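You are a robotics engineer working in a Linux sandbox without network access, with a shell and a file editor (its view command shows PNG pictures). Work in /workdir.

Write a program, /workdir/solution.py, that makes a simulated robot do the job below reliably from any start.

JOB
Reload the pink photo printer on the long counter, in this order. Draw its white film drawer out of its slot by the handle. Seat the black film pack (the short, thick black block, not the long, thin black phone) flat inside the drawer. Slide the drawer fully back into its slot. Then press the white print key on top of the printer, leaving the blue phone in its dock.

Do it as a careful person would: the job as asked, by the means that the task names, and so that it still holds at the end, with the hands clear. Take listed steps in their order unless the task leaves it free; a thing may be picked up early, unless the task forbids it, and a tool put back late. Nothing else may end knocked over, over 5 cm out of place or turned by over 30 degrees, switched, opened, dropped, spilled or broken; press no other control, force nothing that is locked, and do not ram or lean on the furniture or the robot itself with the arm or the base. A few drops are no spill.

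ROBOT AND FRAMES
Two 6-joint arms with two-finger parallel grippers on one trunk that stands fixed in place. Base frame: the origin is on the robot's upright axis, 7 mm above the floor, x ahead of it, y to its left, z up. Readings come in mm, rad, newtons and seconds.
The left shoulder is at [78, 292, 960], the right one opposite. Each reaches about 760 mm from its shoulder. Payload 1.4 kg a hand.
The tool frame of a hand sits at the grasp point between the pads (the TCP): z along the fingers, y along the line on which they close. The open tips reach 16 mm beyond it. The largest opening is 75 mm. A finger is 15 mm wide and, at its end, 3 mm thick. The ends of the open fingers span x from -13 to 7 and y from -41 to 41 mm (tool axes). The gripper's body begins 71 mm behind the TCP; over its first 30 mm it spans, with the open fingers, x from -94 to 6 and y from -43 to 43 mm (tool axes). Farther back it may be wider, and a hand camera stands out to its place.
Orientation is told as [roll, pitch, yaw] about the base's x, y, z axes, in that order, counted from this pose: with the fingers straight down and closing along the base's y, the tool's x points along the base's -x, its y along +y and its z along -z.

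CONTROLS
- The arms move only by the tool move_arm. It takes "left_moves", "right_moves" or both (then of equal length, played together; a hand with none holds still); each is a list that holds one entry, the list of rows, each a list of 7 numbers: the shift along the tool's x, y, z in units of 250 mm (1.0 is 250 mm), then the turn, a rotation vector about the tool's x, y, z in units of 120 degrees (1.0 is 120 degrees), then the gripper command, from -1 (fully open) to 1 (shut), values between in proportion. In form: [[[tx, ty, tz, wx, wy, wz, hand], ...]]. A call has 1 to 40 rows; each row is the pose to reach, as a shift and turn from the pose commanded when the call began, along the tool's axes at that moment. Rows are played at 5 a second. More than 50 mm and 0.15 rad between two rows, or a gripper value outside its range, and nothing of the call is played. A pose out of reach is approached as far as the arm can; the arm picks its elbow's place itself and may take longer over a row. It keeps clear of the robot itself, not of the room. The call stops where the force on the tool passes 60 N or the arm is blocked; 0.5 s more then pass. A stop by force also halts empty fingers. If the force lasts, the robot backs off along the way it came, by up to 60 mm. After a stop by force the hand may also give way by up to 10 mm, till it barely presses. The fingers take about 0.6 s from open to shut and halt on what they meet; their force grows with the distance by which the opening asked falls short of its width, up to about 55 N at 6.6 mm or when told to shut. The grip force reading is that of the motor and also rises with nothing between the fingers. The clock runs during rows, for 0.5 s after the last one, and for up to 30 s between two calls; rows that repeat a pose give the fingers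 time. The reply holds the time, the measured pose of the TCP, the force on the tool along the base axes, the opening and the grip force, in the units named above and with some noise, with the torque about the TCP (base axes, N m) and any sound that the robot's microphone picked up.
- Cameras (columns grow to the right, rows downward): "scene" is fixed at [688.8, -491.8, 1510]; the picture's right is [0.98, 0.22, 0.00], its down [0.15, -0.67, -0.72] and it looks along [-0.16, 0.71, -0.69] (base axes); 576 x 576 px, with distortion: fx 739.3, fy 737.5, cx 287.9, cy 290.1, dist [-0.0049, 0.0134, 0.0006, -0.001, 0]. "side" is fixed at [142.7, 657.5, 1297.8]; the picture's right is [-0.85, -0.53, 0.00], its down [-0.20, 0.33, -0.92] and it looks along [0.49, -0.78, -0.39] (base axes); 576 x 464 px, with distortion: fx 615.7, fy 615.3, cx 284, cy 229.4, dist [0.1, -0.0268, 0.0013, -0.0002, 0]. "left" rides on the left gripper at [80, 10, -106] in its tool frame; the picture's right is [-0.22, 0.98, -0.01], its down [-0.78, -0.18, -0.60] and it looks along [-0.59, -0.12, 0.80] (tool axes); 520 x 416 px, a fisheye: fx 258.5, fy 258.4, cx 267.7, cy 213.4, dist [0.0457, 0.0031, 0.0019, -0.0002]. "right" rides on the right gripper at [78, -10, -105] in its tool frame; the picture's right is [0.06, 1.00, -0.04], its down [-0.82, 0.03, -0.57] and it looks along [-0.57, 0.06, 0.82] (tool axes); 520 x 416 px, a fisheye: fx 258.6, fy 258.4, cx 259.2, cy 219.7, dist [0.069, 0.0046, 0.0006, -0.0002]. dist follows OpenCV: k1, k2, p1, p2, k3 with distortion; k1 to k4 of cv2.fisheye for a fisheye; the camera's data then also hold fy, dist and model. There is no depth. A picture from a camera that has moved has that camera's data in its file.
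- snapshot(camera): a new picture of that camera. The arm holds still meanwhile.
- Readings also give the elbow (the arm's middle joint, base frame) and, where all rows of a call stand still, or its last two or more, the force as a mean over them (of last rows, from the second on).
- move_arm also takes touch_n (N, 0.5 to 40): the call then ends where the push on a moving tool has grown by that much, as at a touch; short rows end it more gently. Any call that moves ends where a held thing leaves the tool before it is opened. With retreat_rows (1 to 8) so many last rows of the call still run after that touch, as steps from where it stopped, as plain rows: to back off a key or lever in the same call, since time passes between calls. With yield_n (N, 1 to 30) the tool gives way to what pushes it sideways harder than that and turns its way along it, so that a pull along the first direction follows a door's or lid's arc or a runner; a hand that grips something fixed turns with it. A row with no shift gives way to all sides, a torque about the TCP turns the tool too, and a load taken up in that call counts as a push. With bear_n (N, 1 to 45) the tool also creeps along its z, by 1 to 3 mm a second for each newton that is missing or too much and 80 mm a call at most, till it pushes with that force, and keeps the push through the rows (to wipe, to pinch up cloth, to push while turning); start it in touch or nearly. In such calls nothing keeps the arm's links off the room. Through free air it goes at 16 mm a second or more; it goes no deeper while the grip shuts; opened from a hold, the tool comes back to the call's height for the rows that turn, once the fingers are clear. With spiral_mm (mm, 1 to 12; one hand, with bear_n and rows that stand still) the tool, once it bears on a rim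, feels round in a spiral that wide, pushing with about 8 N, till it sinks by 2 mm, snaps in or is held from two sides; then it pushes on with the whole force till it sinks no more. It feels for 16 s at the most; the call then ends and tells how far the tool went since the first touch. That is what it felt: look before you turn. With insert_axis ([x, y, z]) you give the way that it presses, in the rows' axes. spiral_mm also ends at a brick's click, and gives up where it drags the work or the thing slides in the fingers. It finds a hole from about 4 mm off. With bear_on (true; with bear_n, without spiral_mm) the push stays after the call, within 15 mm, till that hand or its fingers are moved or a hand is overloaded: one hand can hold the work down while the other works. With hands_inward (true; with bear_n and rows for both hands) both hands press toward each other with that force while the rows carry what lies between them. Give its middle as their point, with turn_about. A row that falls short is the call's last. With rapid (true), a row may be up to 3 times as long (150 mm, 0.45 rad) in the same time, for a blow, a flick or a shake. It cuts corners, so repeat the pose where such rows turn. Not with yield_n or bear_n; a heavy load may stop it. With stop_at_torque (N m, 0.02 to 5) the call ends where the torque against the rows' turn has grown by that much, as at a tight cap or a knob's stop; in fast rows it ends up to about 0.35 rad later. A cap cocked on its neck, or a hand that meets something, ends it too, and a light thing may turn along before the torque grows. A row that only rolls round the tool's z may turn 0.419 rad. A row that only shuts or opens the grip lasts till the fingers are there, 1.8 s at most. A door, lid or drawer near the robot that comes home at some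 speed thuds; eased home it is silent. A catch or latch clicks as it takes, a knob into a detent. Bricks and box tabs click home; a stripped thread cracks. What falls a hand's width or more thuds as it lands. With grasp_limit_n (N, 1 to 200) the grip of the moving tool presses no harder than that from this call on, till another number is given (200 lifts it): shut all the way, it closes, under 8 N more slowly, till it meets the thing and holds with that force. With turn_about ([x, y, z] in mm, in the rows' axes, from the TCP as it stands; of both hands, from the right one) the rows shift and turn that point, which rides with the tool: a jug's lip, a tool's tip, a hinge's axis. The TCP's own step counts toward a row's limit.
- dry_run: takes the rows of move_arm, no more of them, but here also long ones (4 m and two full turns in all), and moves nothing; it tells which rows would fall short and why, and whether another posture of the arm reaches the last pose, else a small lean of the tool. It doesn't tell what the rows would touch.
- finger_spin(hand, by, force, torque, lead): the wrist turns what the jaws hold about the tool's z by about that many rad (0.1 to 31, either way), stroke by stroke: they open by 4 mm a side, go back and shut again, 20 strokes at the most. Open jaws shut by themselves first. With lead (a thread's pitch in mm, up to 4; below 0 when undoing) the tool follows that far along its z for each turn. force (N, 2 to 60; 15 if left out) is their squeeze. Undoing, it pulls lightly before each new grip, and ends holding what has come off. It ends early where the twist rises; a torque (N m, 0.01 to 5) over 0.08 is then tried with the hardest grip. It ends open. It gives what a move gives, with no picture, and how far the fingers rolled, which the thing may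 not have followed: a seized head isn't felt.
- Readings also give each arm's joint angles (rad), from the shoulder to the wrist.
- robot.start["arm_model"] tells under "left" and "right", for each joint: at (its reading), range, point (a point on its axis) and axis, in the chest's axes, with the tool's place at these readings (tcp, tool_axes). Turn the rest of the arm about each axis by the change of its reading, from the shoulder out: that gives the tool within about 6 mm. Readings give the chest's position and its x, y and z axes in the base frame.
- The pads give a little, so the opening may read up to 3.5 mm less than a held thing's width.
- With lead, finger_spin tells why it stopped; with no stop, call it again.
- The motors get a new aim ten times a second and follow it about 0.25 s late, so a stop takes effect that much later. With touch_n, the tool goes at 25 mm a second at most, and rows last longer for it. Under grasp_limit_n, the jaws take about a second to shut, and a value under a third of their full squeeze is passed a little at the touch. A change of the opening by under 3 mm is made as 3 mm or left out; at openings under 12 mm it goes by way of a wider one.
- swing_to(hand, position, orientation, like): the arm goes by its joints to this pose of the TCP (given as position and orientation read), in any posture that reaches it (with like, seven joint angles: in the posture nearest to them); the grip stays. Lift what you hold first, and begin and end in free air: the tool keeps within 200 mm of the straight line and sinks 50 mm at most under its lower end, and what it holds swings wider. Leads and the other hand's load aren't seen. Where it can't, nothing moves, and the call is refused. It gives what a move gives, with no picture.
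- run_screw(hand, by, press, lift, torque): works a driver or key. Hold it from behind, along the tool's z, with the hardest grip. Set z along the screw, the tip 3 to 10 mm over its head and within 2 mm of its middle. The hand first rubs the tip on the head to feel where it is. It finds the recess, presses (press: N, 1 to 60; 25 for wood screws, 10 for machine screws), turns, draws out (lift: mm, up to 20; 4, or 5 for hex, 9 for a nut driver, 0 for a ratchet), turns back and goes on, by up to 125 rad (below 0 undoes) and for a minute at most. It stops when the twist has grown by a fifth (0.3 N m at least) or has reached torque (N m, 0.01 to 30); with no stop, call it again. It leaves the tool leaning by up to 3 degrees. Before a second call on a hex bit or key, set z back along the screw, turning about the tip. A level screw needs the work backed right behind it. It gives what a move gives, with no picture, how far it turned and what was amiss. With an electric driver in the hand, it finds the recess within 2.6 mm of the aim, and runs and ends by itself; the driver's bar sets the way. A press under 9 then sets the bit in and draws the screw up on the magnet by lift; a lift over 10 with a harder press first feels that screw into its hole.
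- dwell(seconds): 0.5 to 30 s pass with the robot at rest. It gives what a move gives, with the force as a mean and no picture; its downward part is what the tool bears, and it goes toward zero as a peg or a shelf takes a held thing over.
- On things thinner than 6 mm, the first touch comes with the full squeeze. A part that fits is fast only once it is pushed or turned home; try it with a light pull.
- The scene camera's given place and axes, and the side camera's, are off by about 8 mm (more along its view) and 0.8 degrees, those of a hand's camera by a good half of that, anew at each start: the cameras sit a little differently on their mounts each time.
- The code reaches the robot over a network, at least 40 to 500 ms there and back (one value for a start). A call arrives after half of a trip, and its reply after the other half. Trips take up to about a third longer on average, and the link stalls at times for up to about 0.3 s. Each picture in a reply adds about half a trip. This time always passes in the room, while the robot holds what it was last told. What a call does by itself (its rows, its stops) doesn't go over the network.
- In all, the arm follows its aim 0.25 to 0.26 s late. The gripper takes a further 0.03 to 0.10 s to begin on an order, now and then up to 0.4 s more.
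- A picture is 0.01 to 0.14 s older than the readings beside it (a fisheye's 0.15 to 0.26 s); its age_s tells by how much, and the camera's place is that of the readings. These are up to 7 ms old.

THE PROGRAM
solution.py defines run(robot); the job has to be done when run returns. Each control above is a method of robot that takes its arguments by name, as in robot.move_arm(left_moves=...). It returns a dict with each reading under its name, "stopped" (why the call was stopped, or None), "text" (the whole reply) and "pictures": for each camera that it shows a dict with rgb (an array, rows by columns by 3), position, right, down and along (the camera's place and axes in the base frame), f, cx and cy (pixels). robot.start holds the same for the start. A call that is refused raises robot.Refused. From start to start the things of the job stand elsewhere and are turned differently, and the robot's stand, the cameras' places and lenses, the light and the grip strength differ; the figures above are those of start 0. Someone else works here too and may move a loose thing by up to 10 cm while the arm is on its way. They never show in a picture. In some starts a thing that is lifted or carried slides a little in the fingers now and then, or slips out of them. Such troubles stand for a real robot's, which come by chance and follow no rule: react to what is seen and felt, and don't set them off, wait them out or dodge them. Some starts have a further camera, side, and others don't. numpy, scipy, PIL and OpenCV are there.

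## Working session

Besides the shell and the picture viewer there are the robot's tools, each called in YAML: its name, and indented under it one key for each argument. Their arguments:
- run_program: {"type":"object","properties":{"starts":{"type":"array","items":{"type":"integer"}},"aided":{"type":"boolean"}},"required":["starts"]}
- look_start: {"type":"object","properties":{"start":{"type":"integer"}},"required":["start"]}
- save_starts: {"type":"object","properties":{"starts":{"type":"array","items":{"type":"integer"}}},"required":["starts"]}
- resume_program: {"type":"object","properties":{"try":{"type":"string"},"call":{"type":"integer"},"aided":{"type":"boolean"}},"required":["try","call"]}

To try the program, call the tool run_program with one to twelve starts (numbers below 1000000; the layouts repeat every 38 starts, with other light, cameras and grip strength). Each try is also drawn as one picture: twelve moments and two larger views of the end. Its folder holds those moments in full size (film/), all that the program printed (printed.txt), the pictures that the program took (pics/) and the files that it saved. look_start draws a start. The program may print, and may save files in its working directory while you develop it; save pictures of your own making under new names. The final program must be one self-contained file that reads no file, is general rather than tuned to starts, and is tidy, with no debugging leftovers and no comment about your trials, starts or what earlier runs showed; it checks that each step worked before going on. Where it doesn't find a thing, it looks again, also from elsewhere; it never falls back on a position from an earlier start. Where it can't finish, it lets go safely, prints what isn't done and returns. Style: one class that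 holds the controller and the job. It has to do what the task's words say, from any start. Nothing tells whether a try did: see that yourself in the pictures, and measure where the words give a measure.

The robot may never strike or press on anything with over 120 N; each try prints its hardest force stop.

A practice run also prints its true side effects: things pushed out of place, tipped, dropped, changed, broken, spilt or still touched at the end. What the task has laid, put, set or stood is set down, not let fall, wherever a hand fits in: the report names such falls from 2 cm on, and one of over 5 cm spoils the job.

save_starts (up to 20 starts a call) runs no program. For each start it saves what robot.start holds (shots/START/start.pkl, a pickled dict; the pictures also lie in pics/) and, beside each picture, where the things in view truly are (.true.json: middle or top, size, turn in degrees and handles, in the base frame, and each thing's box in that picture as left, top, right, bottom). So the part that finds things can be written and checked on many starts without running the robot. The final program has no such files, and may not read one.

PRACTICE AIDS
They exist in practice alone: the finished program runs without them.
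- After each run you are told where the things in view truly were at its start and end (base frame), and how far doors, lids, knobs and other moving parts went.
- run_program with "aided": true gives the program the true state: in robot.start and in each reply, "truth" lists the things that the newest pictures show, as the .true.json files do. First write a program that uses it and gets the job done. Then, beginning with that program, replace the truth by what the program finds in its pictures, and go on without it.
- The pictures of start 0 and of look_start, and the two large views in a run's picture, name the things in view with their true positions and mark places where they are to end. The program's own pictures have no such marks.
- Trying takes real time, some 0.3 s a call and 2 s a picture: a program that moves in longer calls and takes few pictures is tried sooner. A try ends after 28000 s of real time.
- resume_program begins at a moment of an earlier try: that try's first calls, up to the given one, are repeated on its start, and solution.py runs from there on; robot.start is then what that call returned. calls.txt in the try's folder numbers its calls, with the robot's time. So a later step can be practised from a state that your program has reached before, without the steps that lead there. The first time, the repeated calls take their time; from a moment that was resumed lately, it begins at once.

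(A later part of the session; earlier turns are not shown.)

run_program:
  starts: [1,2,3,4,5,6]

```text
start 1: the program ran to its end; ended at 154 s after 103 calls; force stops 0; side effects: none; picture: runs/009_start1/film.png
truly, at the start (base frame, mm): film drawer middle [747.0, 101.0, 822.0], slid to 0.0 (shut 0.0, open 110.0); film pack middle [614.0, 3.0, 814.0], turned 22.0 degrees; photo printer print key middle [728.0, 53.0, 868.0], slid to -0.0 (shut 0.0, open 3.0); mobile phone middle [589.0, -335.0, 810.0], turned 133.0 degrees; card pouch middle [579.0, -459.0, 805.0], turned 96.0 degrees; card pouch middle [593.0, -588.0, 805.0], turned 96.0 degrees; second counter top drawer middle [703.0, -144.0, 614.0], slid to 0.0 (shut 0.0, open 448.0); filament printer switch middle [753.0, -557.0, 856.0], slid to 0.0 (shut 0.0, open 12.0); printer bed middle [830.0, -378.0, 865.0], slid to 0.0 (shut -50.0, open 65.0)
truly, at the end (base frame, mm): film drawer middle [748.0, 102.0, 822.0], slid to 0.1 (shut 0.0, open 110.0); film pack middle [750.0, 106.0, 827.0], turned 96.0 degrees; photo printer print key middle [728.0, 54.0, 868.0], slid to -0.0 (shut 0.0, open 3.0); trip form middle [517.0, 500.0, 805.0], its own corners [[576.0, 614.0, 805.0], [429.0, 593.0, 805.0], [459.0, 385.0, 805.0], [605.0, 406.0, 805.0]], 100% lying open; card pouch middle [579.0, -459.0, 805.0], turned 96.0 degrees; mobile phone middle [589.0, -335.0, 810.0], turned 133.0 degrees; card pouch middle [593.0, -588.0, 805.0], turned 96.0 degrees; paper stack middle [510.0, 760.0, 811.0], turned 1.0 degrees
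truly, parts that move: film drawer slides from 0 (shut) to 110 (open) mm: 0 at the start, 0 to 110 on the way, 0.1 at the end; photo printer print key slides from 0 (shut) to 3 (open) mm: -0 at the start, -0 to 3 on the way, -0 at the end; second counter top drawer slides from 0 (shut) to 448 (open) mm: 0 at the start, 0 to 0 on the way, 0 at the end; filament printer switch slides from 0 (shut) to 12 (open) mm: 0 at the start, 0 to 0 on the way, 0 at the end; printer bed slides from -50 (shut) to 65 (open) mm: 0 at the start, 0 to 0 on the way, 0 at the end; print head slides from -65 (shut) to 80 (open) mm: 0 at the start, 0 to 0 on the way, 0 at the end
Done: find the printer and the pack
Done: draw out the drawer
Done: seat the film pack
Done: shut the drawer
Done: press the print key
calls 103 pics 36 cpu 10 P [696.5 97.8 810.2 6.0] out 0.19 K drawer [57.1 -0.00 22.0] [-0.00 0.00 -0.00]

start 2: the program ran to its end; ended at 166 s after 90 calls; force stops 0; side effects: none; picture: runs/009_start2/film.png
truly, at the start (base frame, mm): film drawer middle [783.0, 101.0, 815.0], slid to 0.0 (shut 0.0, open 110.0); film pack middle [683.0, -98.0, 807.0], turned 96.0 degrees; photo printer print key middle [761.0, 54.0, 862.0], slid to -0.0 (shut 0.0, open 3.0)
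truly, at the end (base frame, mm): film drawer middle [783.0, 101.0, 815.0], slid to 0.6 (shut 0.0, open 110.0); film pack middle [789.0, 102.0, 820.0], turned 92.0 degrees; photo printer print key middle [762.0, 54.0, 862.0], slid to -0.0 (shut 0.0, open 3.0); card pouch middle [583.0, -449.0, 799.0], turned 93.0 degrees; trip form middle [576.0, 512.0, 799.0], its own corners [[641.0, 623.0, 798.0], [494.0, 611.0, 799.0], [511.0, 401.0, 798.0], [659.0, 413.0, 799.0]], 100% lying open; mobile phone middle [596.0, -329.0, 803.0], turned 74.0 degrees; card pouch middle [589.0, -579.0, 799.0], turned 93.0 degrees
truly, parts that move: film drawer slides from 0 (shut) to 110 (open) mm: 0 at the start, 0 to 110 on the way, 0.6 at the end; photo printer print key slides from 0 (shut) to 3 (open) mm: -0 at the start, -0 to 3 on the way, -0 at the end; printer bed slides from -50 (shut) to 65 (open) mm: 0 at the start, 0 to 0 on the way, 0 at the end; second counter top drawer slides from 0 (shut) to 448 (open) mm: 0 at the start, 0 to 0 on the way, 0 at the end; printer gantry slides from 0 (shut) to 66 (open) mm: 0.1 at the start, 0.1 to 0.1 on the way, 0.1 at the end; print head slides from -65 (shut) to 80 (open) mm: 0 at the start, 0 to 0 on the way, 0 at the end; second counter middle drawer slides from 0 (shut) to 448 (open) mm: 0 at the start, 0 to 0 on the way, 0 at the end
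Done: find the printer and the pack
Done: draw out the drawer
Done: seat the film pack
Done: shut the drawer
Done: press the print key
calls 90 pics 32 cpu 10 P [730.4 96.5 806.1 1.5] out 0.85 K drawer [57.1 0.00 22.0] [-0.00 0.00 0.00]

start 3: the program ran to its end; ended at 179 s after 122 calls; force stops 0; side effects: none; picture: runs/009_start3/film.png
truly, at the start (base frame, mm): film drawer middle [754.0, 75.0, 817.0], slid to 0.0 (shut 0.0, open 110.0); film pack middle [550.0, -33.0, 809.0], turned 5.0 degrees; photo printer print key middle [732.0, 29.0, 863.0], slid to -0.0 (shut 0.0, open 3.0); trip form middle [546.0, 486.0, 800.0], its own corners [[611.0, 597.0, 800.0], [464.0, 584.0, 800.0], [481.0, 375.0, 800.0], [629.0, 387.0, 800.0]], 100% lying open
truly, at the end (base frame, mm): film drawer middle [754.0, 76.0, 817.0], slid to 0.1 (shut 0.0, open 110.0); film pack middle [760.0, 78.0, 822.0], turned -89.0 degrees; photo printer print key middle [733.0, 29.0, 863.0], slid to -0.0 (shut 0.0, open 3.0); trip form middle [546.0, 486.0, 800.0], its own corners [[611.0, 597.0, 800.0], [464.0, 584.0, 800.0], [481.0, 375.0, 800.0], [629.0, 387.0, 800.0]], 100% lying open; card pouch middle [547.0, -488.0, 800.0], turned 83.0 degrees; mobile phone middle [578.0, -344.0, 804.0], turned 36.0 degrees; card pouch middle [606.0, -582.0, 800.0], turned 109.0 degrees; paper stack middle [541.0, 744.0, 806.0], turned 25.0 degrees
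truly, parts that move: film drawer slides from 0 (shut) to 110 (open) mm: 0 at the start, 0 to 109 on the way, 0.1 at the end; photo printer print key slides from 0 (shut) to 3 (open) mm: -0 at the start, -0 to 3 on the way, -0 at the end; printer bed slides from -50 (shut) to 65 (open) mm: 0 at the start, 0 to 0 on the way, 0 at the end; second counter top drawer slides from 0 (shut) to 448 (open) mm: 27.6 at the start, 27.6 to 27.6 on the way, 27.6 at the end; print head slides from -65 (shut) to 80 (open) mm: 0 at the start, 0 to 0 on the way, 0 at the end
Done: find the printer and the pack
Done: draw out the drawer
Done: seat the film pack
Done: shut the drawer
Done: press the print key
calls 122 pics 40 cpu 12 P [703.5 72.4 806.5 2.4] out 0.51 K drawer [56.6 0.00 22.0] [0.00 0.00 0.00]

start 4: the program ran to its end; ended at 241 s after 147 calls; force stops 0; side effects: none; picture: runs/009_start4/film.png
truly, at the start (base frame, mm): film drawer middle [794.0, 38.0, 822.0], slid to 0.0 (shut 0.0, open 110.0); film pack middle [562.0, -168.0, 814.0], turned -12.0 degrees; photo printer print key middle [773.0, -9.0, 868.0], slid to -0.0 (shut 0.0, open 3.0); trip form middle [585.0, 448.0, 805.0], its own corners [[650.0, 559.0, 805.0], [502.0, 546.0, 805.0], [521.0, 337.0, 805.0], [668.0, 350.0, 805.0]], 100% lying open
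truly, at the end (base frame, mm): film drawer middle [795.0, 38.0, 822.0], slid to 0.2 (shut 0.0, open 110.0); film pack middle [797.0, 39.0, 827.0], turned -88.0 degrees; photo printer print key middle [774.0, -8.0, 868.0], slid to -0.0 (shut 0.0, open 3.0); trip form middle [585.0, 448.0, 805.0], its own corners [[650.0, 559.0, 805.0], [502.0, 546.0, 805.0], [521.0, 337.0, 805.0], [668.0, 350.0, 805.0]], 100% lying open; mobile phone middle [614.0, -383.0, 809.0], turned 85.0 degrees; card pouch middle [605.0, -559.0, 805.0], turned 135.0 degrees; card pouch middle [622.0, -672.0, 805.0], turned 77.0 degrees; paper stack middle [592.0, 709.0, 811.0], turned -2.0 degrees
truly, parts that move: film drawer slides from 0 (shut) to 110 (open) mm: 0 at the start, 0 to 109.1 on the way, 0.2 at the end; photo printer print key slides from 0 (shut) to 3 (open) mm: -0 at the start, -0 to 1.5 on the way, -0 at the end; second counter top drawer slides from 0 (shut) to 448 (open) mm: 42.9 at the start, 42.9 to 42.9 on the way, 42.9 at the end; printer bed slides from -50 (shut) to 65 (open) mm: 0 at the start, 0 to 0 on the way, 0 at the end; printer gantry slides from 0 (shut) to 66 (open) mm: 0.1 at the start, 0.1 to 0.1 on the way, 0.1 at the end
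Done: find the printer and the pack
Done: draw out the drawer
Done: seat the film pack
Done: shut the drawer
Not done: press the print key (the key didn't click)
calls 147 pics 45 cpu 13 P [739.9 37.5 805.7 2.1] out 0.45 K drawer [56.6 -0.00 22.0] [-0.00 0.00 0.00]

start 5: the program ran to its end; ended at 196 s after 109 calls; force stops 0; side effects: none; picture: runs/009_start5/film.png
truly, at the start (base frame, mm): film drawer middle [755.0, -15.0, 813.0], slid to 0.0 (shut 0.0, open 110.0); film pack middle [620.0, -24.0, 805.0], turned 139.0 degrees; photo printer print key middle [729.0, -59.0, 859.0], slid to -0.0 (shut 0.0, open 3.0); mobile phone middle [531.0, -423.0, 800.0], turned 94.0 degrees
truly, at the end (base frame, mm): film drawer middle [646.0, -8.0, 813.0], slid to 110.0 (shut 0.0, open 110.0); film pack middle [649.0, -8.0, 818.0], turned 86.0 degrees; film drawer top [650.0, -8.0, 809.0], turned -94.0 degrees; photo printer print key middle [730.0, -60.0, 859.0], slid to -0.0 (shut 0.0, open 3.0); mobile phone middle [531.0, -423.0, 800.0], turned 94.0 degrees; card pouch middle [501.0, -542.0, 796.0], turned 87.0 degrees; trip form middle [592.0, 415.0, 796.0], its own corners [[668.0, 518.0, 796.0], [520.0, 521.0, 796.0], [516.0, 311.0, 796.0], [663.0, 308.0, 796.0]], 100% lying open; card pouch middle [494.0, -672.0, 796.0], turned 87.0 degrees; filament printer switch middle [658.0, -666.0, 847.0], slid to 0.0 (shut 0.0, open 12.0); paper stack middle [626.0, 673.0, 801.0], turned -8.0 degrees
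truly, parts that move: film drawer slides from 0 (shut) to 110 (open) mm: 0 at the start, 0 to 110 on the way, 110 at the end; photo printer print key slides from 0 (shut) to 3 (open) mm: -0 at the start, -0 to -0 on the way, -0 at the end; second counter top drawer slides from 0 (shut) to 448 (open) mm: 0 at the start, 0 to 0 on the way, 0 at the end; printer bed slides from -50 (shut) to 65 (open) mm: 0 at the start, 0 to 0 on the way, 0 at the end; filament printer switch slides from 0 (shut) to 12 (open) mm: 0 at the start, 0 to 0 on the way, 0 at the end
Done: find the printer and the pack
Done: draw out the drawer
Not done: seat the film pack, shut the drawer, press the print key (the pack can't be brought to where it can be loaded)
calls 109 pics 55 cpu 35 P [697.7 -12.6 798.8 -3.7] out 110.2 K drawer [54.9 0.15 22.0] [0.00 0.00 -0.10]

start 6: the program ran to its end; ended at 189 s after 119 calls; force stops 0; side effects: none; picture: runs/009_start6/film.png
truly, at the start (base frame, mm): film drawer middle [794.0, -6.0, 821.0], slid to 0.0 (shut 0.0, open 110.0); film pack middle [554.0, -7.0, 813.0], turned 158.0 degrees; photo printer print key middle [771.0, -52.0, 868.0], slid to -0.0 (shut 0.0, open 3.0); trip form middle [595.0, 409.0, 805.0], its own corners [[662.0, 518.0, 804.0], [515.0, 509.0, 805.0], [528.0, 299.0, 805.0], [676.0, 308.0, 805.0]], 100% lying open
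truly, at the end (base frame, mm): film drawer middle [793.0, -6.0, 821.0], slid to 1.5 (shut 0.0, open 110.0); film pack middle [795.0, -5.0, 826.0], turned 91.0 degrees; film drawer top [797.0, -6.0, 817.0], turned -89.0 degrees; photo printer print key middle [772.0, -52.0, 868.0], slid to -0.0 (shut 0.0, open 3.0); trip form middle [595.0, 409.0, 805.0], its own corners [[662.0, 518.0, 804.0], [515.0, 509.0, 805.0], [528.0, 299.0, 805.0], [676.0, 308.0, 805.0]], 100% lying open; mobile phone middle [604.0, -432.0, 809.0], turned 97.0 degrees; card pouch middle [585.0, -552.0, 805.0], turned 92.0 degrees; paper stack middle [608.0, 669.0, 810.0], turned -3.0 degrees; card pouch middle [588.0, -682.0, 805.0], turned 92.0 degrees
truly, parts that move: film drawer slides from 0 (shut) to 110 (open) mm: 0 at the start, 0 to 110 on the way, 1.5 at the end; photo printer print key slides from 0 (shut) to 3 (open) mm: -0 at the start, -0 to 3 on the way, -0 at the end; second counter top drawer slides from 0 (shut) to 448 (open) mm: 0 at the start, 0 to 0 on the way, 0 at the end; printer bed slides from -50 (shut) to 65 (open) mm: 0 at the start, 0 to 0 on the way, 0 at the end; printer gantry slides from 0 (shut) to 66 (open) mm: 0.1 at the start, 0.1 to 0.1 on the way, 0.1 at the end
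Done: find the printer and the pack
Done: draw out the drawer
Done: seat the film pack
Done: shut the drawer
Done: press the print key
calls 119 pics 39 cpu 10 P [738.6 -13.3 803.7 0.04] out 1.3 K drawer [57.0 -0.00 22.0] [0.00 0.00 0.00]
```

```bash
cd /workdir && ls && cat src/00_head.py src/10_model.py
```

```text
dev
pics
runs
shots
solution.py
src
start0
view
"""Reload the photo printer: open its drawer, seat the film pack, shut the drawer, press PRINT.

The program keeps a tree of frames (counter, printer, drawer, pack, hands, cameras) with one
joint covariance. Each picture corrects it by a fit of solid models to the picture's edges, so
the hands are steered by where they are seen to be. Lengths are in mm, forces in N.
"""
import contextlib
import itertools

import cv2
import numpy as np
from scipy.spatial.transform import Rotation

HANDS = ("left", "right")
inv = np.linalg.inv
norm = np.linalg.norm


def rot(vector):
    return Rotation.from_rotvec(vector).as_matrix()


def rotvec(matrix):
    return Rotation.from_matrix(matrix).as_rotvec()


def unit(v):
    return v / (norm(v, axis=-1, keepdims=True) + 1e-12)


def pose(position=(0, 0, 0), axes=np.eye(3)):
    T = np.eye(4)
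    T[:3, :3], T[:3, 3] = axes, position
    return T


def shift(x=0, y=0, z=0):
    return pose((x, y, z))


def turn(x=0, y=0, z=0):
    """A turn by a rotation vector in degrees."""
    return pose(axes=rot(np.radians([x, y, z])))


def lean(heading, tilt, roll=0):
    """A hand whose fingers point `tilt` degrees off straight down, toward `heading`."""
    return turn(z=heading) @ turn(y=180 - tilt) @ turn(z=roll)


def apply(T, points):
    """Points moved by a pose, or by each of a stack of poses."""
    return np.atleast_2d(points) @ np.swapaxes(T[..., :3, :3], -1, -2) + T[..., None, :3, 3]


def blend(A, B, parts):
    """The poses at the given parts of the straight way from A to B."""
    T = np.tile(np.eye(4), (len(parts), 1, 1))
    T[:, :3, 3] = A[:3, 3] + np.outer(parts, B[:3, 3] - A[:3, 3])
    T[:, :3, :3] = A[:3, :3] @ rot(np.outer(parts, rotvec(A[:3, :3].T @ B[:3, :3])))
    return T


def ease(A, B, pace):
    """Parts of the way from A to B, one a row, that start and end softly at `pace` mm a row."""
    distance, angle = gap(A, B)
    parts = np.linspace(0, 1, int(max(distance / pace, angle / 4.5, 1)) + 2)[1:]
    return parts * parts * (3 - 2 * parts)


def gap(A, B):
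    """Distance (mm) and angle (degrees) between two poses."""
    D = inv(A) @ B
    return norm(D[:3, 3]), np.degrees(norm(rotvec(D[:3, :3])))


def cheapest(options):
    """Of tuples that begin with a cost, the one with the least."""
    return min(options, key=lambda option: option[0])


def box(xs, ys, zs):
    return np.array(list(itertools.product(xs, ys, zs)), float)


def fill(corners, count):
    """A lattice of points through a solid that is given by its eight corners."""
    steps = np.linspace(0, 1, count)
    return np.prod(1 - abs(box(steps, steps, steps)[:, None] - box((0, 1), (0, 1), (0, 1))), -1) @ corners


def project(picture, points):
    """Pixels of points that are given in the camera's axes."""
    x, y, z = np.moveaxis(points, -1, 0)
    k = picture["dist"]
    if picture["model"] == "fisheye":
        r = np.hypot(x, y) + 1e-9
        angle = np.arctan2(r, z)
        scale = angle * np.polyval([*k[3::-1], 1], angle * angle) / r
        u, v = x * scale, y * scale
    else:
        z = np.maximum(z, np.hypot(x, y) + 1e-9)
        x, y = x / z, y / z
        r = x * x + y * y
        scale = 1 + r * (k[0] + r * (k[1] + r * k[4]))
        u = x * scale + 2 * k[2] * x * y + k[3] * (r + 2 * x * x)
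        v = y * scale + 2 * k[3] * x * y + k[2] * (r + 2 * y * y)
    return np.stack([picture["f"] * u + picture["cx"], picture["fy"] * v + picture["cy"]], -1)


def sample(image, pixels):
    """Bilinear values at a 2-D array of pixels."""
    return cv2.remap(image, pixels.astype(np.float32), None, cv2.INTER_LINEAR)


# Rough colours; only the contrast between neighbours is used.
COLOURS = {"wood": (160, 122, 92), "room": (165, 155, 145), "pink": (215, 180, 165),
           "white": (232, 228, 220), "grey": (185, 178, 170), "blue": (50, 72, 150),
           "screen": (68, 67, 64), "black": (42, 40, 38), "finger": (72, 70, 67),
           "hull": (72, 70, 67)}
# Rows turn relative RGB steps into brightness and two weighted hues.
OPPONENT = np.array([[0.33, 0.34, 0.33], [1.0, 0.0, -1.0], [0.7, -1.4, 0.7]], np.float32)

# The printer's frame lies on the counter under the middle of the slot, x pointing inward.
# The drawer's frame is the same when shut; the pack's lies in its middle, x along its length.
PACK = box((-46, 46), (-32, 32), (-9, 9))
SOLIDS = [
    ("printer", "pink", box((0, 199), (-69.3, 69.3), (41, 61.7))),
    ("printer", "pink", box((0, 199), (51.7, 69.3), (0, 41))),
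    ("printer", "pink", box((0, 199), (-69.3, -51.7), (0, 41))),
    ("printer", "pink", box((0, 199), (-51.7, 51.7), (0, 9))),
    ("printer", "black", box((1.5, 190), (-51.7, 51.7), (35.4, 41))),
    ("printer", "white", box((32.7, 188), (-17.5, 62.6), (61.7, 66.5))),
    ("printer", "blue", box((35.7, 184.3), (-11, 57), (61.7, 71))),
    ("printer", "screen", box((40.2, 179.5), (-10, 54.6), (71, 71.2))),
    ("printer", "white", box((23, 37), (-57.2, -35.7), (61.7, 66.5))),
    ("printer", "grey", box((95, 164), (-145, -69.3), (0, 30))),
    ("drawer", "white", box((-1, 4), (-48, 48), (9.3, 35.4))),
    ("drawer", "white", box((4, 115), (45, 48), (9.3, 35.4))),
    ("drawer", "white", box((4, 115), (-48, -45), (9.3, 35.4))),
    ("drawer", "white", box((112, 115), (-45, 45), (9.3, 35.4))),
    ("drawer", "white", box((4, 112), (-45, 45), (9.3, 13))),
    ("drawer", "white", box((-23.8, -18.6), (-27.3, 27.3), (21.3, 26.5))),
    ("drawer", "white", box((-20, -1), (26.6, 31.8), (21.3, 26.5))),
    ("drawer", "white", box((-20, -1), (-31.8, -26.6), (21.3, 26.5))),
    ("pack", "black", PACK),
]
# Cross-sections of a finger in tool axes: z, its span in x, its span in y from the pad's face.
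FINGER = [(18, (2, 4), (0, 3.5)), (10, (-11.3, 6), (0, 4)), (-9, (-24.3, 7), (0, 6.2)),
          (-42, (-45.6, 7), (0, 19.5))]
# The rest of the hand only hides things: its edges are not fitted.
FINGER_ROOT = box((-94, 8), (3, 27), (-74, -42))
HULL = [box((-88, 8), (-52, 52), (-101, -64)), box((-118, -12), (-33, 33), (-240, -101))]
EDGES = np.array([(i, i | bit) for bit in (1, 2, 4) for i in range(8) if not i & bit])
FACES = np.array([[i for i in range(8) if i & bit == side] for bit in (1, 2, 4)
                  for side in (0, bit)])

# What is searched for: its frames, the height at which its top view is matched, its headings.
THINGS = {"printer": (("printer", "drawer"), 66, range(-30, 31, 10)),
          "pack": (("pack",), 11, range(-90, 90, 15))}
SEARCH_AREA = ((340, 1100), (-560, 560))
CELL = 4
COUNTER_GUESS = 800
COUNTER_REACH = 360

OPEN, AJAR, TIP = 75, 24, 15
DRAWER_TRAVEL = 110
HANDLE, KEY = shift(-20.5, 0, 24), shift(30.5, -46.3, 66)
SEAT_HEIGHT, RIM_HEIGHT = 22, 35.4
# In the printer's frame: bare counter for laying the pack down, and the places of other gear.
SPARE_PLACES = [shift(-175, y, 9) @ turn(z=heading) for heading in (0, -25, 25) for y in (-130, 130, -170, 170)]
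KEEP_OUT = [box((-60, 400), (-900, -330), (0, 100)), box((-40, 400), (380, 900), (0, 100))]
HAND_CAMERA = box((-15, 15), (-15, 15), (-26, 1))
# In the drawer's frame: the pack lying flat, and leaning on each of the four walls.
SEATED = shift(58, 0, SEAT_HEIGHT)
LEANING = [shift(35, 0, 35) @ turn(y=17), shift(66, 0, 34) @ turn(y=-15),
           shift(56, 24, 34) @ turn(x=24), shift(56, -24, 34) @ turn(x=-24)]

SIDE = {"left": 1, "right": -1}
PARK = {hand: shift(340, 410 * side, 1010) @ lean(20 * side, 5) for hand, side in SIDE.items()}
VIEWS = {hand: [shift(x, y * side, z) @ lean(heading * side, 35)
                for x, y, z, heading in ((490, 170, 1010, -12), (540, 30, 1000, -20), (450, 230, 1020, 5))]
         for hand, side in SIDE.items()}
JOINTS = [0, 1, 3, 4, 5, 6]
ELBOW, LEAST_BEND = 2, 0.36
# How far each joint trails its aim by friction (rad), and its stiffness (N mm / rad).
FRICTION = np.array([0.004, 0.014, 0.010, 0.009, 0.005, 0.007])
STIFFNESS = np.array([80, 80, 80, 10, 10, 10]) * 1000.0
PACK_WEIGHT = 0.6


class Reloader:
    """The controller and the job."""

    def __init__(self, robot):
        self.robot, self.last = robot, dict(robot.start)
        self.random = np.random.default_rng(0)
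        self.arms = {hand: self.arm_model(hand) for hand in HANDS}
        self.commanded = {hand: self.reading(hand) for hand in HANDS}
        self.aim = {hand: self.joints(hand) for hand in HANDS}
        self.load = {hand: np.zeros(6) for hand in HANDS}
        self.opening = dict.fromkeys(HANDS, OPEN)
        self.heard = ""
        self.start_frames()
```

```bash
cd /workdir && cat src/40_see.py
```

```text
    # ---------------------------------------------------------------- what is where

    def world(self, name):
        """A frame's pose in the base frame. An arm's frame corrects the reading of its hand."""
        if name is None:
            return np.eye(4)
        above = self.world(self.parent[name])
        if name in HANDS:
            return above @ pose(axes=self.reading(name)[:3, :3])
        if name.endswith(" arm"):
            above = pose(self.reading(name.split()[0])[:3, 3])
        return above @ self.local[name]

    def chain(self, name):
        return [] if name is None else [name] + self.chain(self.parent[name])

    def span(self, name):
        first = 6 * list(self.local).index(name)
        return slice(first, first + 6)

    def doubt(self, name, mm, degrees=0):
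        """Widen the uncertainty of a frame, along and about its own axes."""
        sigma = np.r_[np.broadcast_to(mm, 3), np.radians(np.broadcast_to(degrees, 3))]
        self.cov[self.span(name), self.span(name)] += np.diag(sigma ** 2)

    def put(self, name, parent, T, mm, degrees):
        """Hang a frame on a parent anew, at the pose T in the base frame."""
        self.parent[name], self.local[name] = parent, inv(self.world(parent)) @ T
        self.cov = np.pad(self.cov, (0, 6 * len(self.local) - len(self.cov)))
        self.cov[self.span(name)] = self.cov[:, self.span(name)] = 0
        self.doubt(name, mm, degrees)

    def belief(self):
        return dict(self.parent), dict(self.local), self.cov.copy()

    def believe(self, belief, change=None):
        self.parent, self.local, self.cov = dict(belief[0]), dict(belief[1]), belief[2].copy()
        if change is not None:
            change = change.reshape(-1, 6)
            for name, move, axes in zip(list(self.local), change[:, :3], rot(change[:, 3:])):
                self.local[name] = self.local[name] @ pose(move, axes)

    def start_frames(self):
        self.parent, self.local, self.cov = {}, {}, np.zeros((0, 0))
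        self.put("counter", None, shift(z=COUNTER_GUESS), (0, 0, 15), 0)
        for name, parent in (("printer", "counter"), ("drawer", "printer"), ("pack", "counter")):
            self.put(name, parent, shift(z=-1000), 0, 0)
        for hand in HANDS:
            self.put(hand + " arm", None, np.eye(4), 7, 3)
            self.put(hand, hand + " arm", np.eye(4), 0, 0)
        for camera, picture in self.robot.start["pictures"].items():
            axes = np.array([picture[key] for key in ("right", "down", "along")]).T
            place = pose(picture["position"], rot(rotvec(axes)))
            if camera in HANDS:
                self.put(camera + " camera", camera, place, (2.5, 2.5, 5), 0.35)
            else:
                self.put(camera + " camera", None, place, (5, 5, 9), 0.6)

    @staticmethod
    def hand_solids(hand, opening):
        solids = [(hand, "hull", corners) for corners in HULL]
        for side in (-1, 1):
            solids.append((hand, "hull", (FINGER_ROOT + [0, opening / 2, 0]) * [1, side, 1]))
            for pair in zip(FINGER[1:], FINGER):
                corners = [(xs[i], side * (opening / 2 + ys[j]), z)
                           for i in (0, 1) for j in (0, 1) for z, xs, ys in pair]
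                solids.append((hand, "finger", np.array(corners, float)))
        return solids

    def solids(self):
        """The modelled solids: frame, colour and corners in that frame."""
        return SOLIDS + [solid for hand in HANDS for solid in self.hand_solids(hand, self.width(hand))]

    def drawn_out(self):
        return -self.local["drawer"][0, 3]

    def expect_drawer(self, drawn_out, mm):
        self.put("drawer", "printer", self.world("printer") @ shift(-drawn_out), (mm, 0, 0), 0)

    # ---------------------------------------------------------------- seeing

    def outline(self, camera, picture, frames):
        """Points along those edges of the frames' solids that should show in the picture."""
        solids = self.solids()
        to_camera = inv(self.world(camera + " camera"))
        places = {name: to_camera @ self.world(name) for name in {s[0] for s in solids}}
        owner = np.array([s[0] for s in solids] + ["counter", "room"])
        colour = np.array([s[1] for s in solids] + ["wood", "room"])
        own = np.array([s[2] for s in solids])
        corners = np.array([apply(places[s[0]], s[2]) for s in solids])
        quads = corners[:, FACES]
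        normal = unit(np.cross(quads[:, :, 3] - quads[:, :, 0], quads[:, :, 2] - quads[:, :, 1]))
        normal *= np.sign(np.sum(normal * (quads.mean(2) - corners.mean(1)[:, None]), -1))[..., None]
        offset = np.sum(normal * quads.mean(2), -1)
        counter = to_camera @ self.world("counter")
        printer = to_camera @ self.world("printer")

        def cast(rays):
            """The solid that each ray meets first, and at which multiple of its length."""
            slope = normal.astype(np.float32) @ rays.T.astype(np.float32) + 1e-9
            t = offset.astype(np.float32)[..., None] / slope
            enter = np.where(slope < 0, t, -1e9).max(1)
            enter[(enter > np.where(slope > 0, t, 1e9).min(1)) | (enter < 0)] = 1e9
            ground = counter[:3, 2] @ counter[:3, 3] / np.minimum(rays @ counter[:3, 2], -1e-3)
            depth = (rays * ground[:, None] - printer[:3, 3]) @ printer[:3, 0]
            behind = len(solids) + (abs(depth) > COUNTER_REACH)
            return np.where(enter.min(0) < 1e9, enter.argmin(0), behind), enter.min(0)

        chosen = np.flatnonzero(np.isin(owner, frames))
        ends = unit(corners[chosen][:, EDGES])
        counts = (norm(ends[:, :, 0] - ends[:, :, 1], axis=-1) * picture["f"] / 4).astype(int).ravel()
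        line = np.repeat(np.arange(counts.size), counts)
        part = ((np.arange(line.size) - (np.cumsum(counts) - counts)[line] + 0.5) / counts[line])[:, None]
        solid, (a, b) = chosen[line // 12], EDGES[line % 12].T
        along = corners[solid, b] - corners[solid, a]
        points = corners[solid, a] + part * along
        aside = unit(np.cross(along, points)) * norm(points, axis=1)[:, None] * 1.2 / picture["f"]
        pixels = project(picture, points)
        plus, minus = cast(points + aside)[0], cast(points - aside)[0]
        tone = np.log(np.array([COLOURS[name] for name in colour]) + 15.0) @ OPPONENT.T
        mine = np.isin(owner, frames) | (np.arange(len(owner)) >= len(solids))
        keep = (self.in_view(picture, points) & (colour[plus] != colour[minus])
                & ((1 - cast(points)[1]) * norm(points, axis=1) < 0.6)
                & ((plus == solid) | (minus == solid))
                & (colour[plus] != "hull") & (colour[minus] != "hull")
                & (norm(tone[plus] - tone[minus], axis=1) > np.where(mine[plus] & mine[minus], 0.2, 0.5)))
        in_shade = (owner[solid] == "pack") & ((owner[plus] == "drawer") | (owner[minus] == "drawer"))
        edges = {"frame": owner[solid], "point": own[solid, a] + part * (own[solid, b] - own[solid, a]),
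                 "normal": unit(project(picture, points + aside) - pixels),
                 "contrast": (tone[plus] - tone[minus]) * np.where(in_shade, 0.15, 1)[:, None], "line": line}
        edges.update(solid=solid, a=a, b=b, part=part, plus=colour[plus], minus=colour[minus])  #DEV
        return {key: value[keep] for key, value in edges.items()}

    @staticmethod
    def in_view(picture, points):
        pixels = project(picture, points)
        size = np.array(picture["rgb"].shape[1::-1])
        return np.all((pixels > 4) & (pixels < size - 5), -1) & (unit(points)[..., 2] > 0.55)

    def motion(self, camera, picture, edges):
        """The edge points' pixels, and how these move with each frame's shift and turn."""
        view = self.world(camera + " camera")
        seen = np.zeros((len(edges["point"]), 3))
        moves = np.zeros((len(seen), len(self.cov), 3))
        for frame in set(edges["frame"]):
            rows = edges["frame"] == frame
            points = apply(self.world(frame), edges["point"][rows])
            seen[rows] = apply(inv(view), points)
            for sign, chain in ((1, self.chain(frame)), (-1, self.chain(camera + " camera"))):
                for name in chain:
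                    T = self.world(name)
                    swing = np.cross(T[:3, :3].T, points[:, None] - T[:3, 3])
                    both = np.concatenate([T[:3, :3].T + 0 * swing, swing], 1)
                    moves[rows, self.span(name)] += sign * both @ view[:3, :3]
        pixels = project(picture, seen)
        slope = (project(picture, seen[:, None] + 0.01 * np.eye(3)) - pixels[:, None]) / 0.01
        return pixels, np.swapaxes(moves @ slope, 1, 2)

    @staticmethod
    def agreement(picture, blur, edges, pixels, raw=False):
        """How much of each edge's expected contrast shows at pixels[:, edge]; 1 is all of it."""
        if ("steps", blur) not in picture:
            rgb = picture["rgb"].astype(np.float32)
            level = cv2.GaussianBlur(rgb, (0, 0), 7) + 15
            smooth = cv2.GaussianBlur(rgb, (0, 0), blur) * np.float32(2.5 * np.hypot(blur, 1.1))
            picture["steps", blur] = [np.gradient(smooth, axis=axis) / level @ OPPONENT.T for axis in (1, 0)]
        step = sum(sample(image, pixels) * edges["normal"][:, [i]].astype(np.float32)
                   for i, image in enumerate(picture["steps", blur]))
        if raw: return step  #DEV
        # Shading can weaken or reverse a small step in brightness, but hardly one in hue.
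        bright, hue = edges["contrast"][:, 0], edges["contrast"][:, 1:]
        light = step[..., 0] * np.sign(bright)
        light = np.maximum(light, -light * np.interp(abs(bright), (0.3, 1.0), (0.4, -0.6)))
        tint = np.sum(step[..., 1:] * hue / np.maximum(norm(hue, axis=1), 0.2)[:, None], -1)
        stray = np.sqrt(np.maximum(np.sum(step[..., 1:] ** 2, -1) - tint ** 2, 0))
        return np.maximum(light + 1.5 * tint - 0.7 * stray, 0) / (0.35 + 0.6 * norm(edges["contrast"], axis=1))

    def support(self, picture, blur, edges, pixels):
        return np.minimum(self.agreement(picture, blur, edges, pixels) / 0.5, 1).mean(-1)

    def guesses(self, picture, edges, pixels, moves):
        """A few distinct likely corrections, in units of the uncertainty, by a random search."""
        some = np.linspace(0, len(pixels) - 1, min(len(pixels), 140)).astype(int)
        edges = {key: value[some] for key, value in edges.items()}
        pixels, moves = pixels[some], moves[some].reshape(2 * len(some), -1)
        _, reach, ways = np.linalg.svd(moves / np.sqrt(len(some)), full_matrices=False)
        ways, reach = ways[reach > 0.4], reach[reach > 0.4]
        if not len(reach):
            return [np.zeros(moves.shape[1])]
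        count = int(np.clip(60 * np.prod(np.maximum(reach / 2.5, 1)), 300, 6000))
        tries = self.random.normal(size=(count, len(reach))) * self.random.uniform(0.5, 1.8, (count, 1))
        for blur, scatter in ((3, 3.0), (3, 2.0), (1.6, 1.2), (1.6, 0.8), (1.6, None)):
            moved = pixels + (tries @ (ways @ moves.T)).reshape(len(tries), -1, 2)
            score = self.support(picture, blur, edges, moved) - 0.004 * np.sum(tries ** 2, 1)
            tries = tries[np.argsort(-score)]
            if scatter:
                noise = self.random.normal(size=(12, 40, len(reach))) * np.minimum(scatter / reach, 0.6)
                tries = np.r_[tries[:40], (tries[:40] + noise).reshape(-1, len(reach))]
        best = [tries[0]]
        for other in tries[:120]:
            if len(best) < 3 and all(norm((other - one) * reach) > 4 for one in best):
                best.append(other)
        return [one @ ways for one in best]

    def refine(self, camera, picture, frames, prior, root, z):
        """Gauss-Newton fit of the outline to the nearest edges; returns its merit and belief."""
        for slack in (2.5, 1.5, 1.0):
            self.believe(prior, root @ z)
            edges = self.outline(camera, picture, frames)
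            if len(edges["line"]) < 12:
                return 0, prior
            pixels, moves = self.motion(camera, picture, edges)
            A = np.einsum("ni,nik->nk", edges["normal"], moves) @ root
            s = np.arange(-7, 7.01, 0.5)[:, None]
            r = self.agreement(picture, 0.8, edges, pixels + s[..., None] * edges["normal"])
            bend = np.minimum(r[:-2] + r[2:] - 2 * r[1:-1], -1e-6)
            peak = (r[1:-1] > r[:-2]) & (r[1:-1] >= r[2:])
            where = s[1:-1] + 0.25 * np.clip((r[:-2] - r[2:]) / bend, -1, 1) + A @ z
            strength = peak * np.minimum(r[1:-1] / 0.5, 1) ** 2
            # Points of one edge share their errors, so a long edge counts for little more than a short one.
            trust = 1 / (0.8 ** 2 + 0.45 ** 2 * np.bincount(edges["line"])[edges["line"]])
            for _ in range(6):
                weight = strength * np.exp(-0.5 * ((where - A @ z) / slack) ** 2)
                support = np.sqrt(weight.max(0))
                weight *= trust / (weight.sum(0) + 0.15)
                information = np.eye(len(z)) + A.T @ (weight.sum(0)[:, None] * A)
                z = np.linalg.solve(information, A.T @ (weight * where).sum(0))
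        self.believe(prior, root @ z)
        self.cov = root @ np.linalg.solve(information, root.T)
        parts = [support[edges["frame"] == frame] for frame in frames]
        weakest = min([support.mean()] + [part.mean() for part in parts if len(part) >= 25])
        merit = (support.mean() + weakest) / 2 - 0.004 * z @ z
        self.dev.append(dict(edges=edges, A=A, z=z, w=weight.sum(0), res=(weight * where).sum(0) / (weight.sum(0) + 1e-9) - A @ z, merit=merit, support=support, trust=trust))  #DEV
        return merit, self.belief()

    def fit(self, camera, picture, frames, least=0.5):
        """Correct the belief by the frames' outline; returns the fit's merit, 0 if it is poor."""
        self.dev = []  #DEV
        prior = self.belief()
        edges = self.outline(camera, picture, frames)
        if len(edges["line"]) < 12:
            return 0
        variance, ways = np.linalg.eigh(self.cov)
        root = ways[:, variance > 1e-10] * np.sqrt(variance[variance > 1e-10])
        pixels, moves = self.motion(camera, picture, edges)
        fits = [self.refine(camera, picture, frames, prior, root, z)
                for z in self.guesses(picture, edges, pixels, moves @ root)]
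        merit, belief = max(fits, key=lambda fit: fit[0])
        self.believe(belief if merit >= least else prior)
        self.dev.sort(key=lambda d: -d["merit"])  #DEV
        return merit if merit >= least else 0

    def candidates(self, camera, picture, thing):
        """Likely poses of a thing: its top view is matched with the picture laid on the counter."""
        frames, height, headings = THINGS[thing]
        to_camera = inv(self.world(camera + " camera"))
        tone = np.log(cv2.GaussianBlur(picture["rgb"], (0, 0), 1) + np.float32(15)) @ OPPONENT.T
        hidden = np.zeros(tone.shape[:2], np.uint8)
        for frame, _, corners in self.solids():
            seen = apply(to_camera @ self.world(frame), corners)
            if frame not in frames and self.in_view(picture, seen).any():
                cv2.fillConvexPoly(hidden, cv2.convexHull(project(picture, seen).astype(np.int32)), 1)
        grid = np.stack(np.meshgrid(*[np.arange(*span, CELL) for span in SEARCH_AREA], height), -1)[:, :, 0]
        seen = apply(to_camera @ self.world("counter"), grid)
        pixels = project(picture, seen)
        shown = self.in_view(picture, seen) & (sample(hidden, pixels) == 0)
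        if not shown.any():
            return []
        top = sample(tone, pixels)
        top[~shown] = np.median(top[shown], 0)
        solids = sorted((s for s in SOLIDS if s[0] in frames), key=lambda s: s[2][:, 2].max())
        middle = solids[-1][2].mean(0)
        found = []
        for heading in headings:
            shapes = [apply(turn(z=heading), s[2] - middle)[:, :2] / CELL for s in solids]
            low, high = np.min(shapes, (0, 1)).round() - 4, np.max(shapes, (0, 1)).round() + 4
            view = np.full((*(high - low + 1).astype(int)[::-1], 3), COLOURS["wood"], np.uint8)
            for solid, shape in zip(solids, shapes):
                cv2.fillConvexPoly(view, cv2.convexHull((shape - low).round().astype(np.int32)), COLOURS[solid[1]])
            view = np.log(cv2.GaussianBlur(view, (0, 0), 0.8) + np.float32(15)) @ OPPONENT.T
            likeness = cv2.matchTemplate(top, view, cv2.TM_CCOEFF_NORMED)
            contrast = cv2.matchTemplate(top, view, cv2.TM_CCOEFF) / np.sum((view - view.mean((0, 1))) ** 2)
            score = np.maximum(likeness, 0) * np.clip(contrast / 0.4, 0, 1)
            for row, column in np.argwhere((score > 0.25) & (score == cv2.dilate(score, np.ones((9, 9))))):
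                x, y = grid[row, column, :2] - low * CELL
                found.append((score[row, column], shift(x, y) @ turn(z=heading)))
        best = []
        for _, T in sorted(found, key=lambda item: -item[0]):
            if len(best) < 4 and all(norm(T[:2, 3] - other[:2, 3]) > 40 for other in best):
                best.append(T)
                self.scores.append(_)  #DEV
        bottom = min(s[2][:, 2].min() for s in solids)
        return [self.world("counter") @ T @ shift(-middle[0], -middle[1], -bottom) for T in best]

    def lightness(self, camera, picture, frame, points):
        """The logarithm of the brightness at rows of a frame's points."""
        seen = apply(inv(self.world(camera + " camera")) @ self.world(frame), points)
        return np.log(sample(picture["rgb"], project(picture, seen)).mean(-1) + 15)

    def shows_label(self, camera, picture):
        """Whether light lettering lies across the middle of what is taken for the pack."""
        strips = box((-2, 2, -24, -16, 16, 24), range(-26, 27, 2), [9]).reshape(6, -1, 3)
        light = self.lightness(camera, picture, "pack", strips).mean(1)
        return light[:2].mean() - light[2:].max() > 0.12

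    def shows_pack_seated(self, camera, picture):
        """Whether the drawer's middle is dark while nothing dark lies on its rims or the printer."""
        across, along = np.linspace(-42, 42, 15), np.linspace(8, 92, 15)
        rims = [np.r_[box([1.5 + d], across, [RIM_HEIGHT]), box(along, (-46.5 + d, 46.5 + d), [RIM_HEIGHT])]
                for d in (-1.5, 0, 1.5)]
        rim = np.percentile(self.lightness(camera, picture, "drawer", np.array(rims)).max(0), 8)
        face = np.percentile(self.lightness(camera, picture, "printer", box([0], across, [58])[None]), 25)
        middle = box(range(32, 90, 8), range(-14, 15, 7), [SEAT_HEIGHT + 9])[None]
        inside = np.percentile(self.lightness(camera, picture, "drawer", middle), 65)
        self.note("SEATED?", rim - inside, face - inside)  #DEV
        return rim - inside > 0.5 and face - inside > 0.2

    def search(self, camera, picture, thing):
        """Look for a thing all over the counter; returns whether it was found."""
        prior, fits = self.belief(), []
        self.scores = []  #DEV
        starts = [("counter", T @ turn(z=twist), (10, 10, 0), (0, 0, 11))
                  for T in self.candidates(camera, picture, thing)
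                  for twist in ((0, 45, 90, 135) if thing == "pack" else (0,))]
        if thing == "pack" and self.drawn_out() > 80:
            starts.append(("drawer", self.world("drawer") @ SEATED, (5, 7, 0), (0, 0, 8)))
            starts += [("drawer", self.world("drawer") @ T, (10, 10, 3), (5, 5, 10)) for T in LEANING]
        for start in starts:
            self.believe(prior)
            self.put(thing, *start)
            merit = self.fit(camera, picture, THINGS[thing][0])
            # Three sides of the pack also fit the end of the black phone, which has no label.
            if thing == "pack" and not self.shows_label(camera, picture):
                merit -= 0.28
            fits.append((merit, self.belief()))
        merit, belief = max(fits, key=lambda fit: fit[0], default=(0, prior))
        self.note("search", camera, thing, sorted(round(f[0], 2) for f in fits)[::-1][:5], [f[0] for f in fits[-5:]])  #DEV
        self.believe(belief if merit > 0.58 else prior)
        return merit > 0.58

    def snapshot(self, camera):
        return self.robot.snapshot(camera=camera)["pictures"][camera]

    def sees_printer(self, camera, picture):
        self.doubt("printer", (1, 1, 0), (0, 0, 0.3))
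        if self.fit(camera, picture, ("printer", "drawer"), 0.58):
            return True
        prior = self.belief()
        self.doubt("drawer", (45, 0, 0))
        if self.fit(camera, picture, ("printer", "drawer"), 0.58):
            return True
        self.believe(prior)
        return False

    def sees_pack(self, camera, picture):
        """Follow the pack from where it was last seen: lying, or in a hand."""
        if self.parent["pack"] in HANDS:
            self.doubt("pack", (2, 0.3, 2), (0.5, 3, 0.5))
            return bool(self.fit(camera, picture, ("pack",), 0.45))
        self.doubt("pack", (6, 6, 0), (0, 0, 4))
        return self.parent["pack"] == "counter" and bool(self.fit(camera, picture, ("pack",), 0.62))

    def look(self, camera):
        """Update the belief from a new picture; returns the things that were where expected."""
        picture = self.snapshot(camera)
        seen = [thing for thing, sees in (("printer", self.sees_printer), ("pack", self.sees_pack))
                if sees(camera, picture)]
        return seen
```

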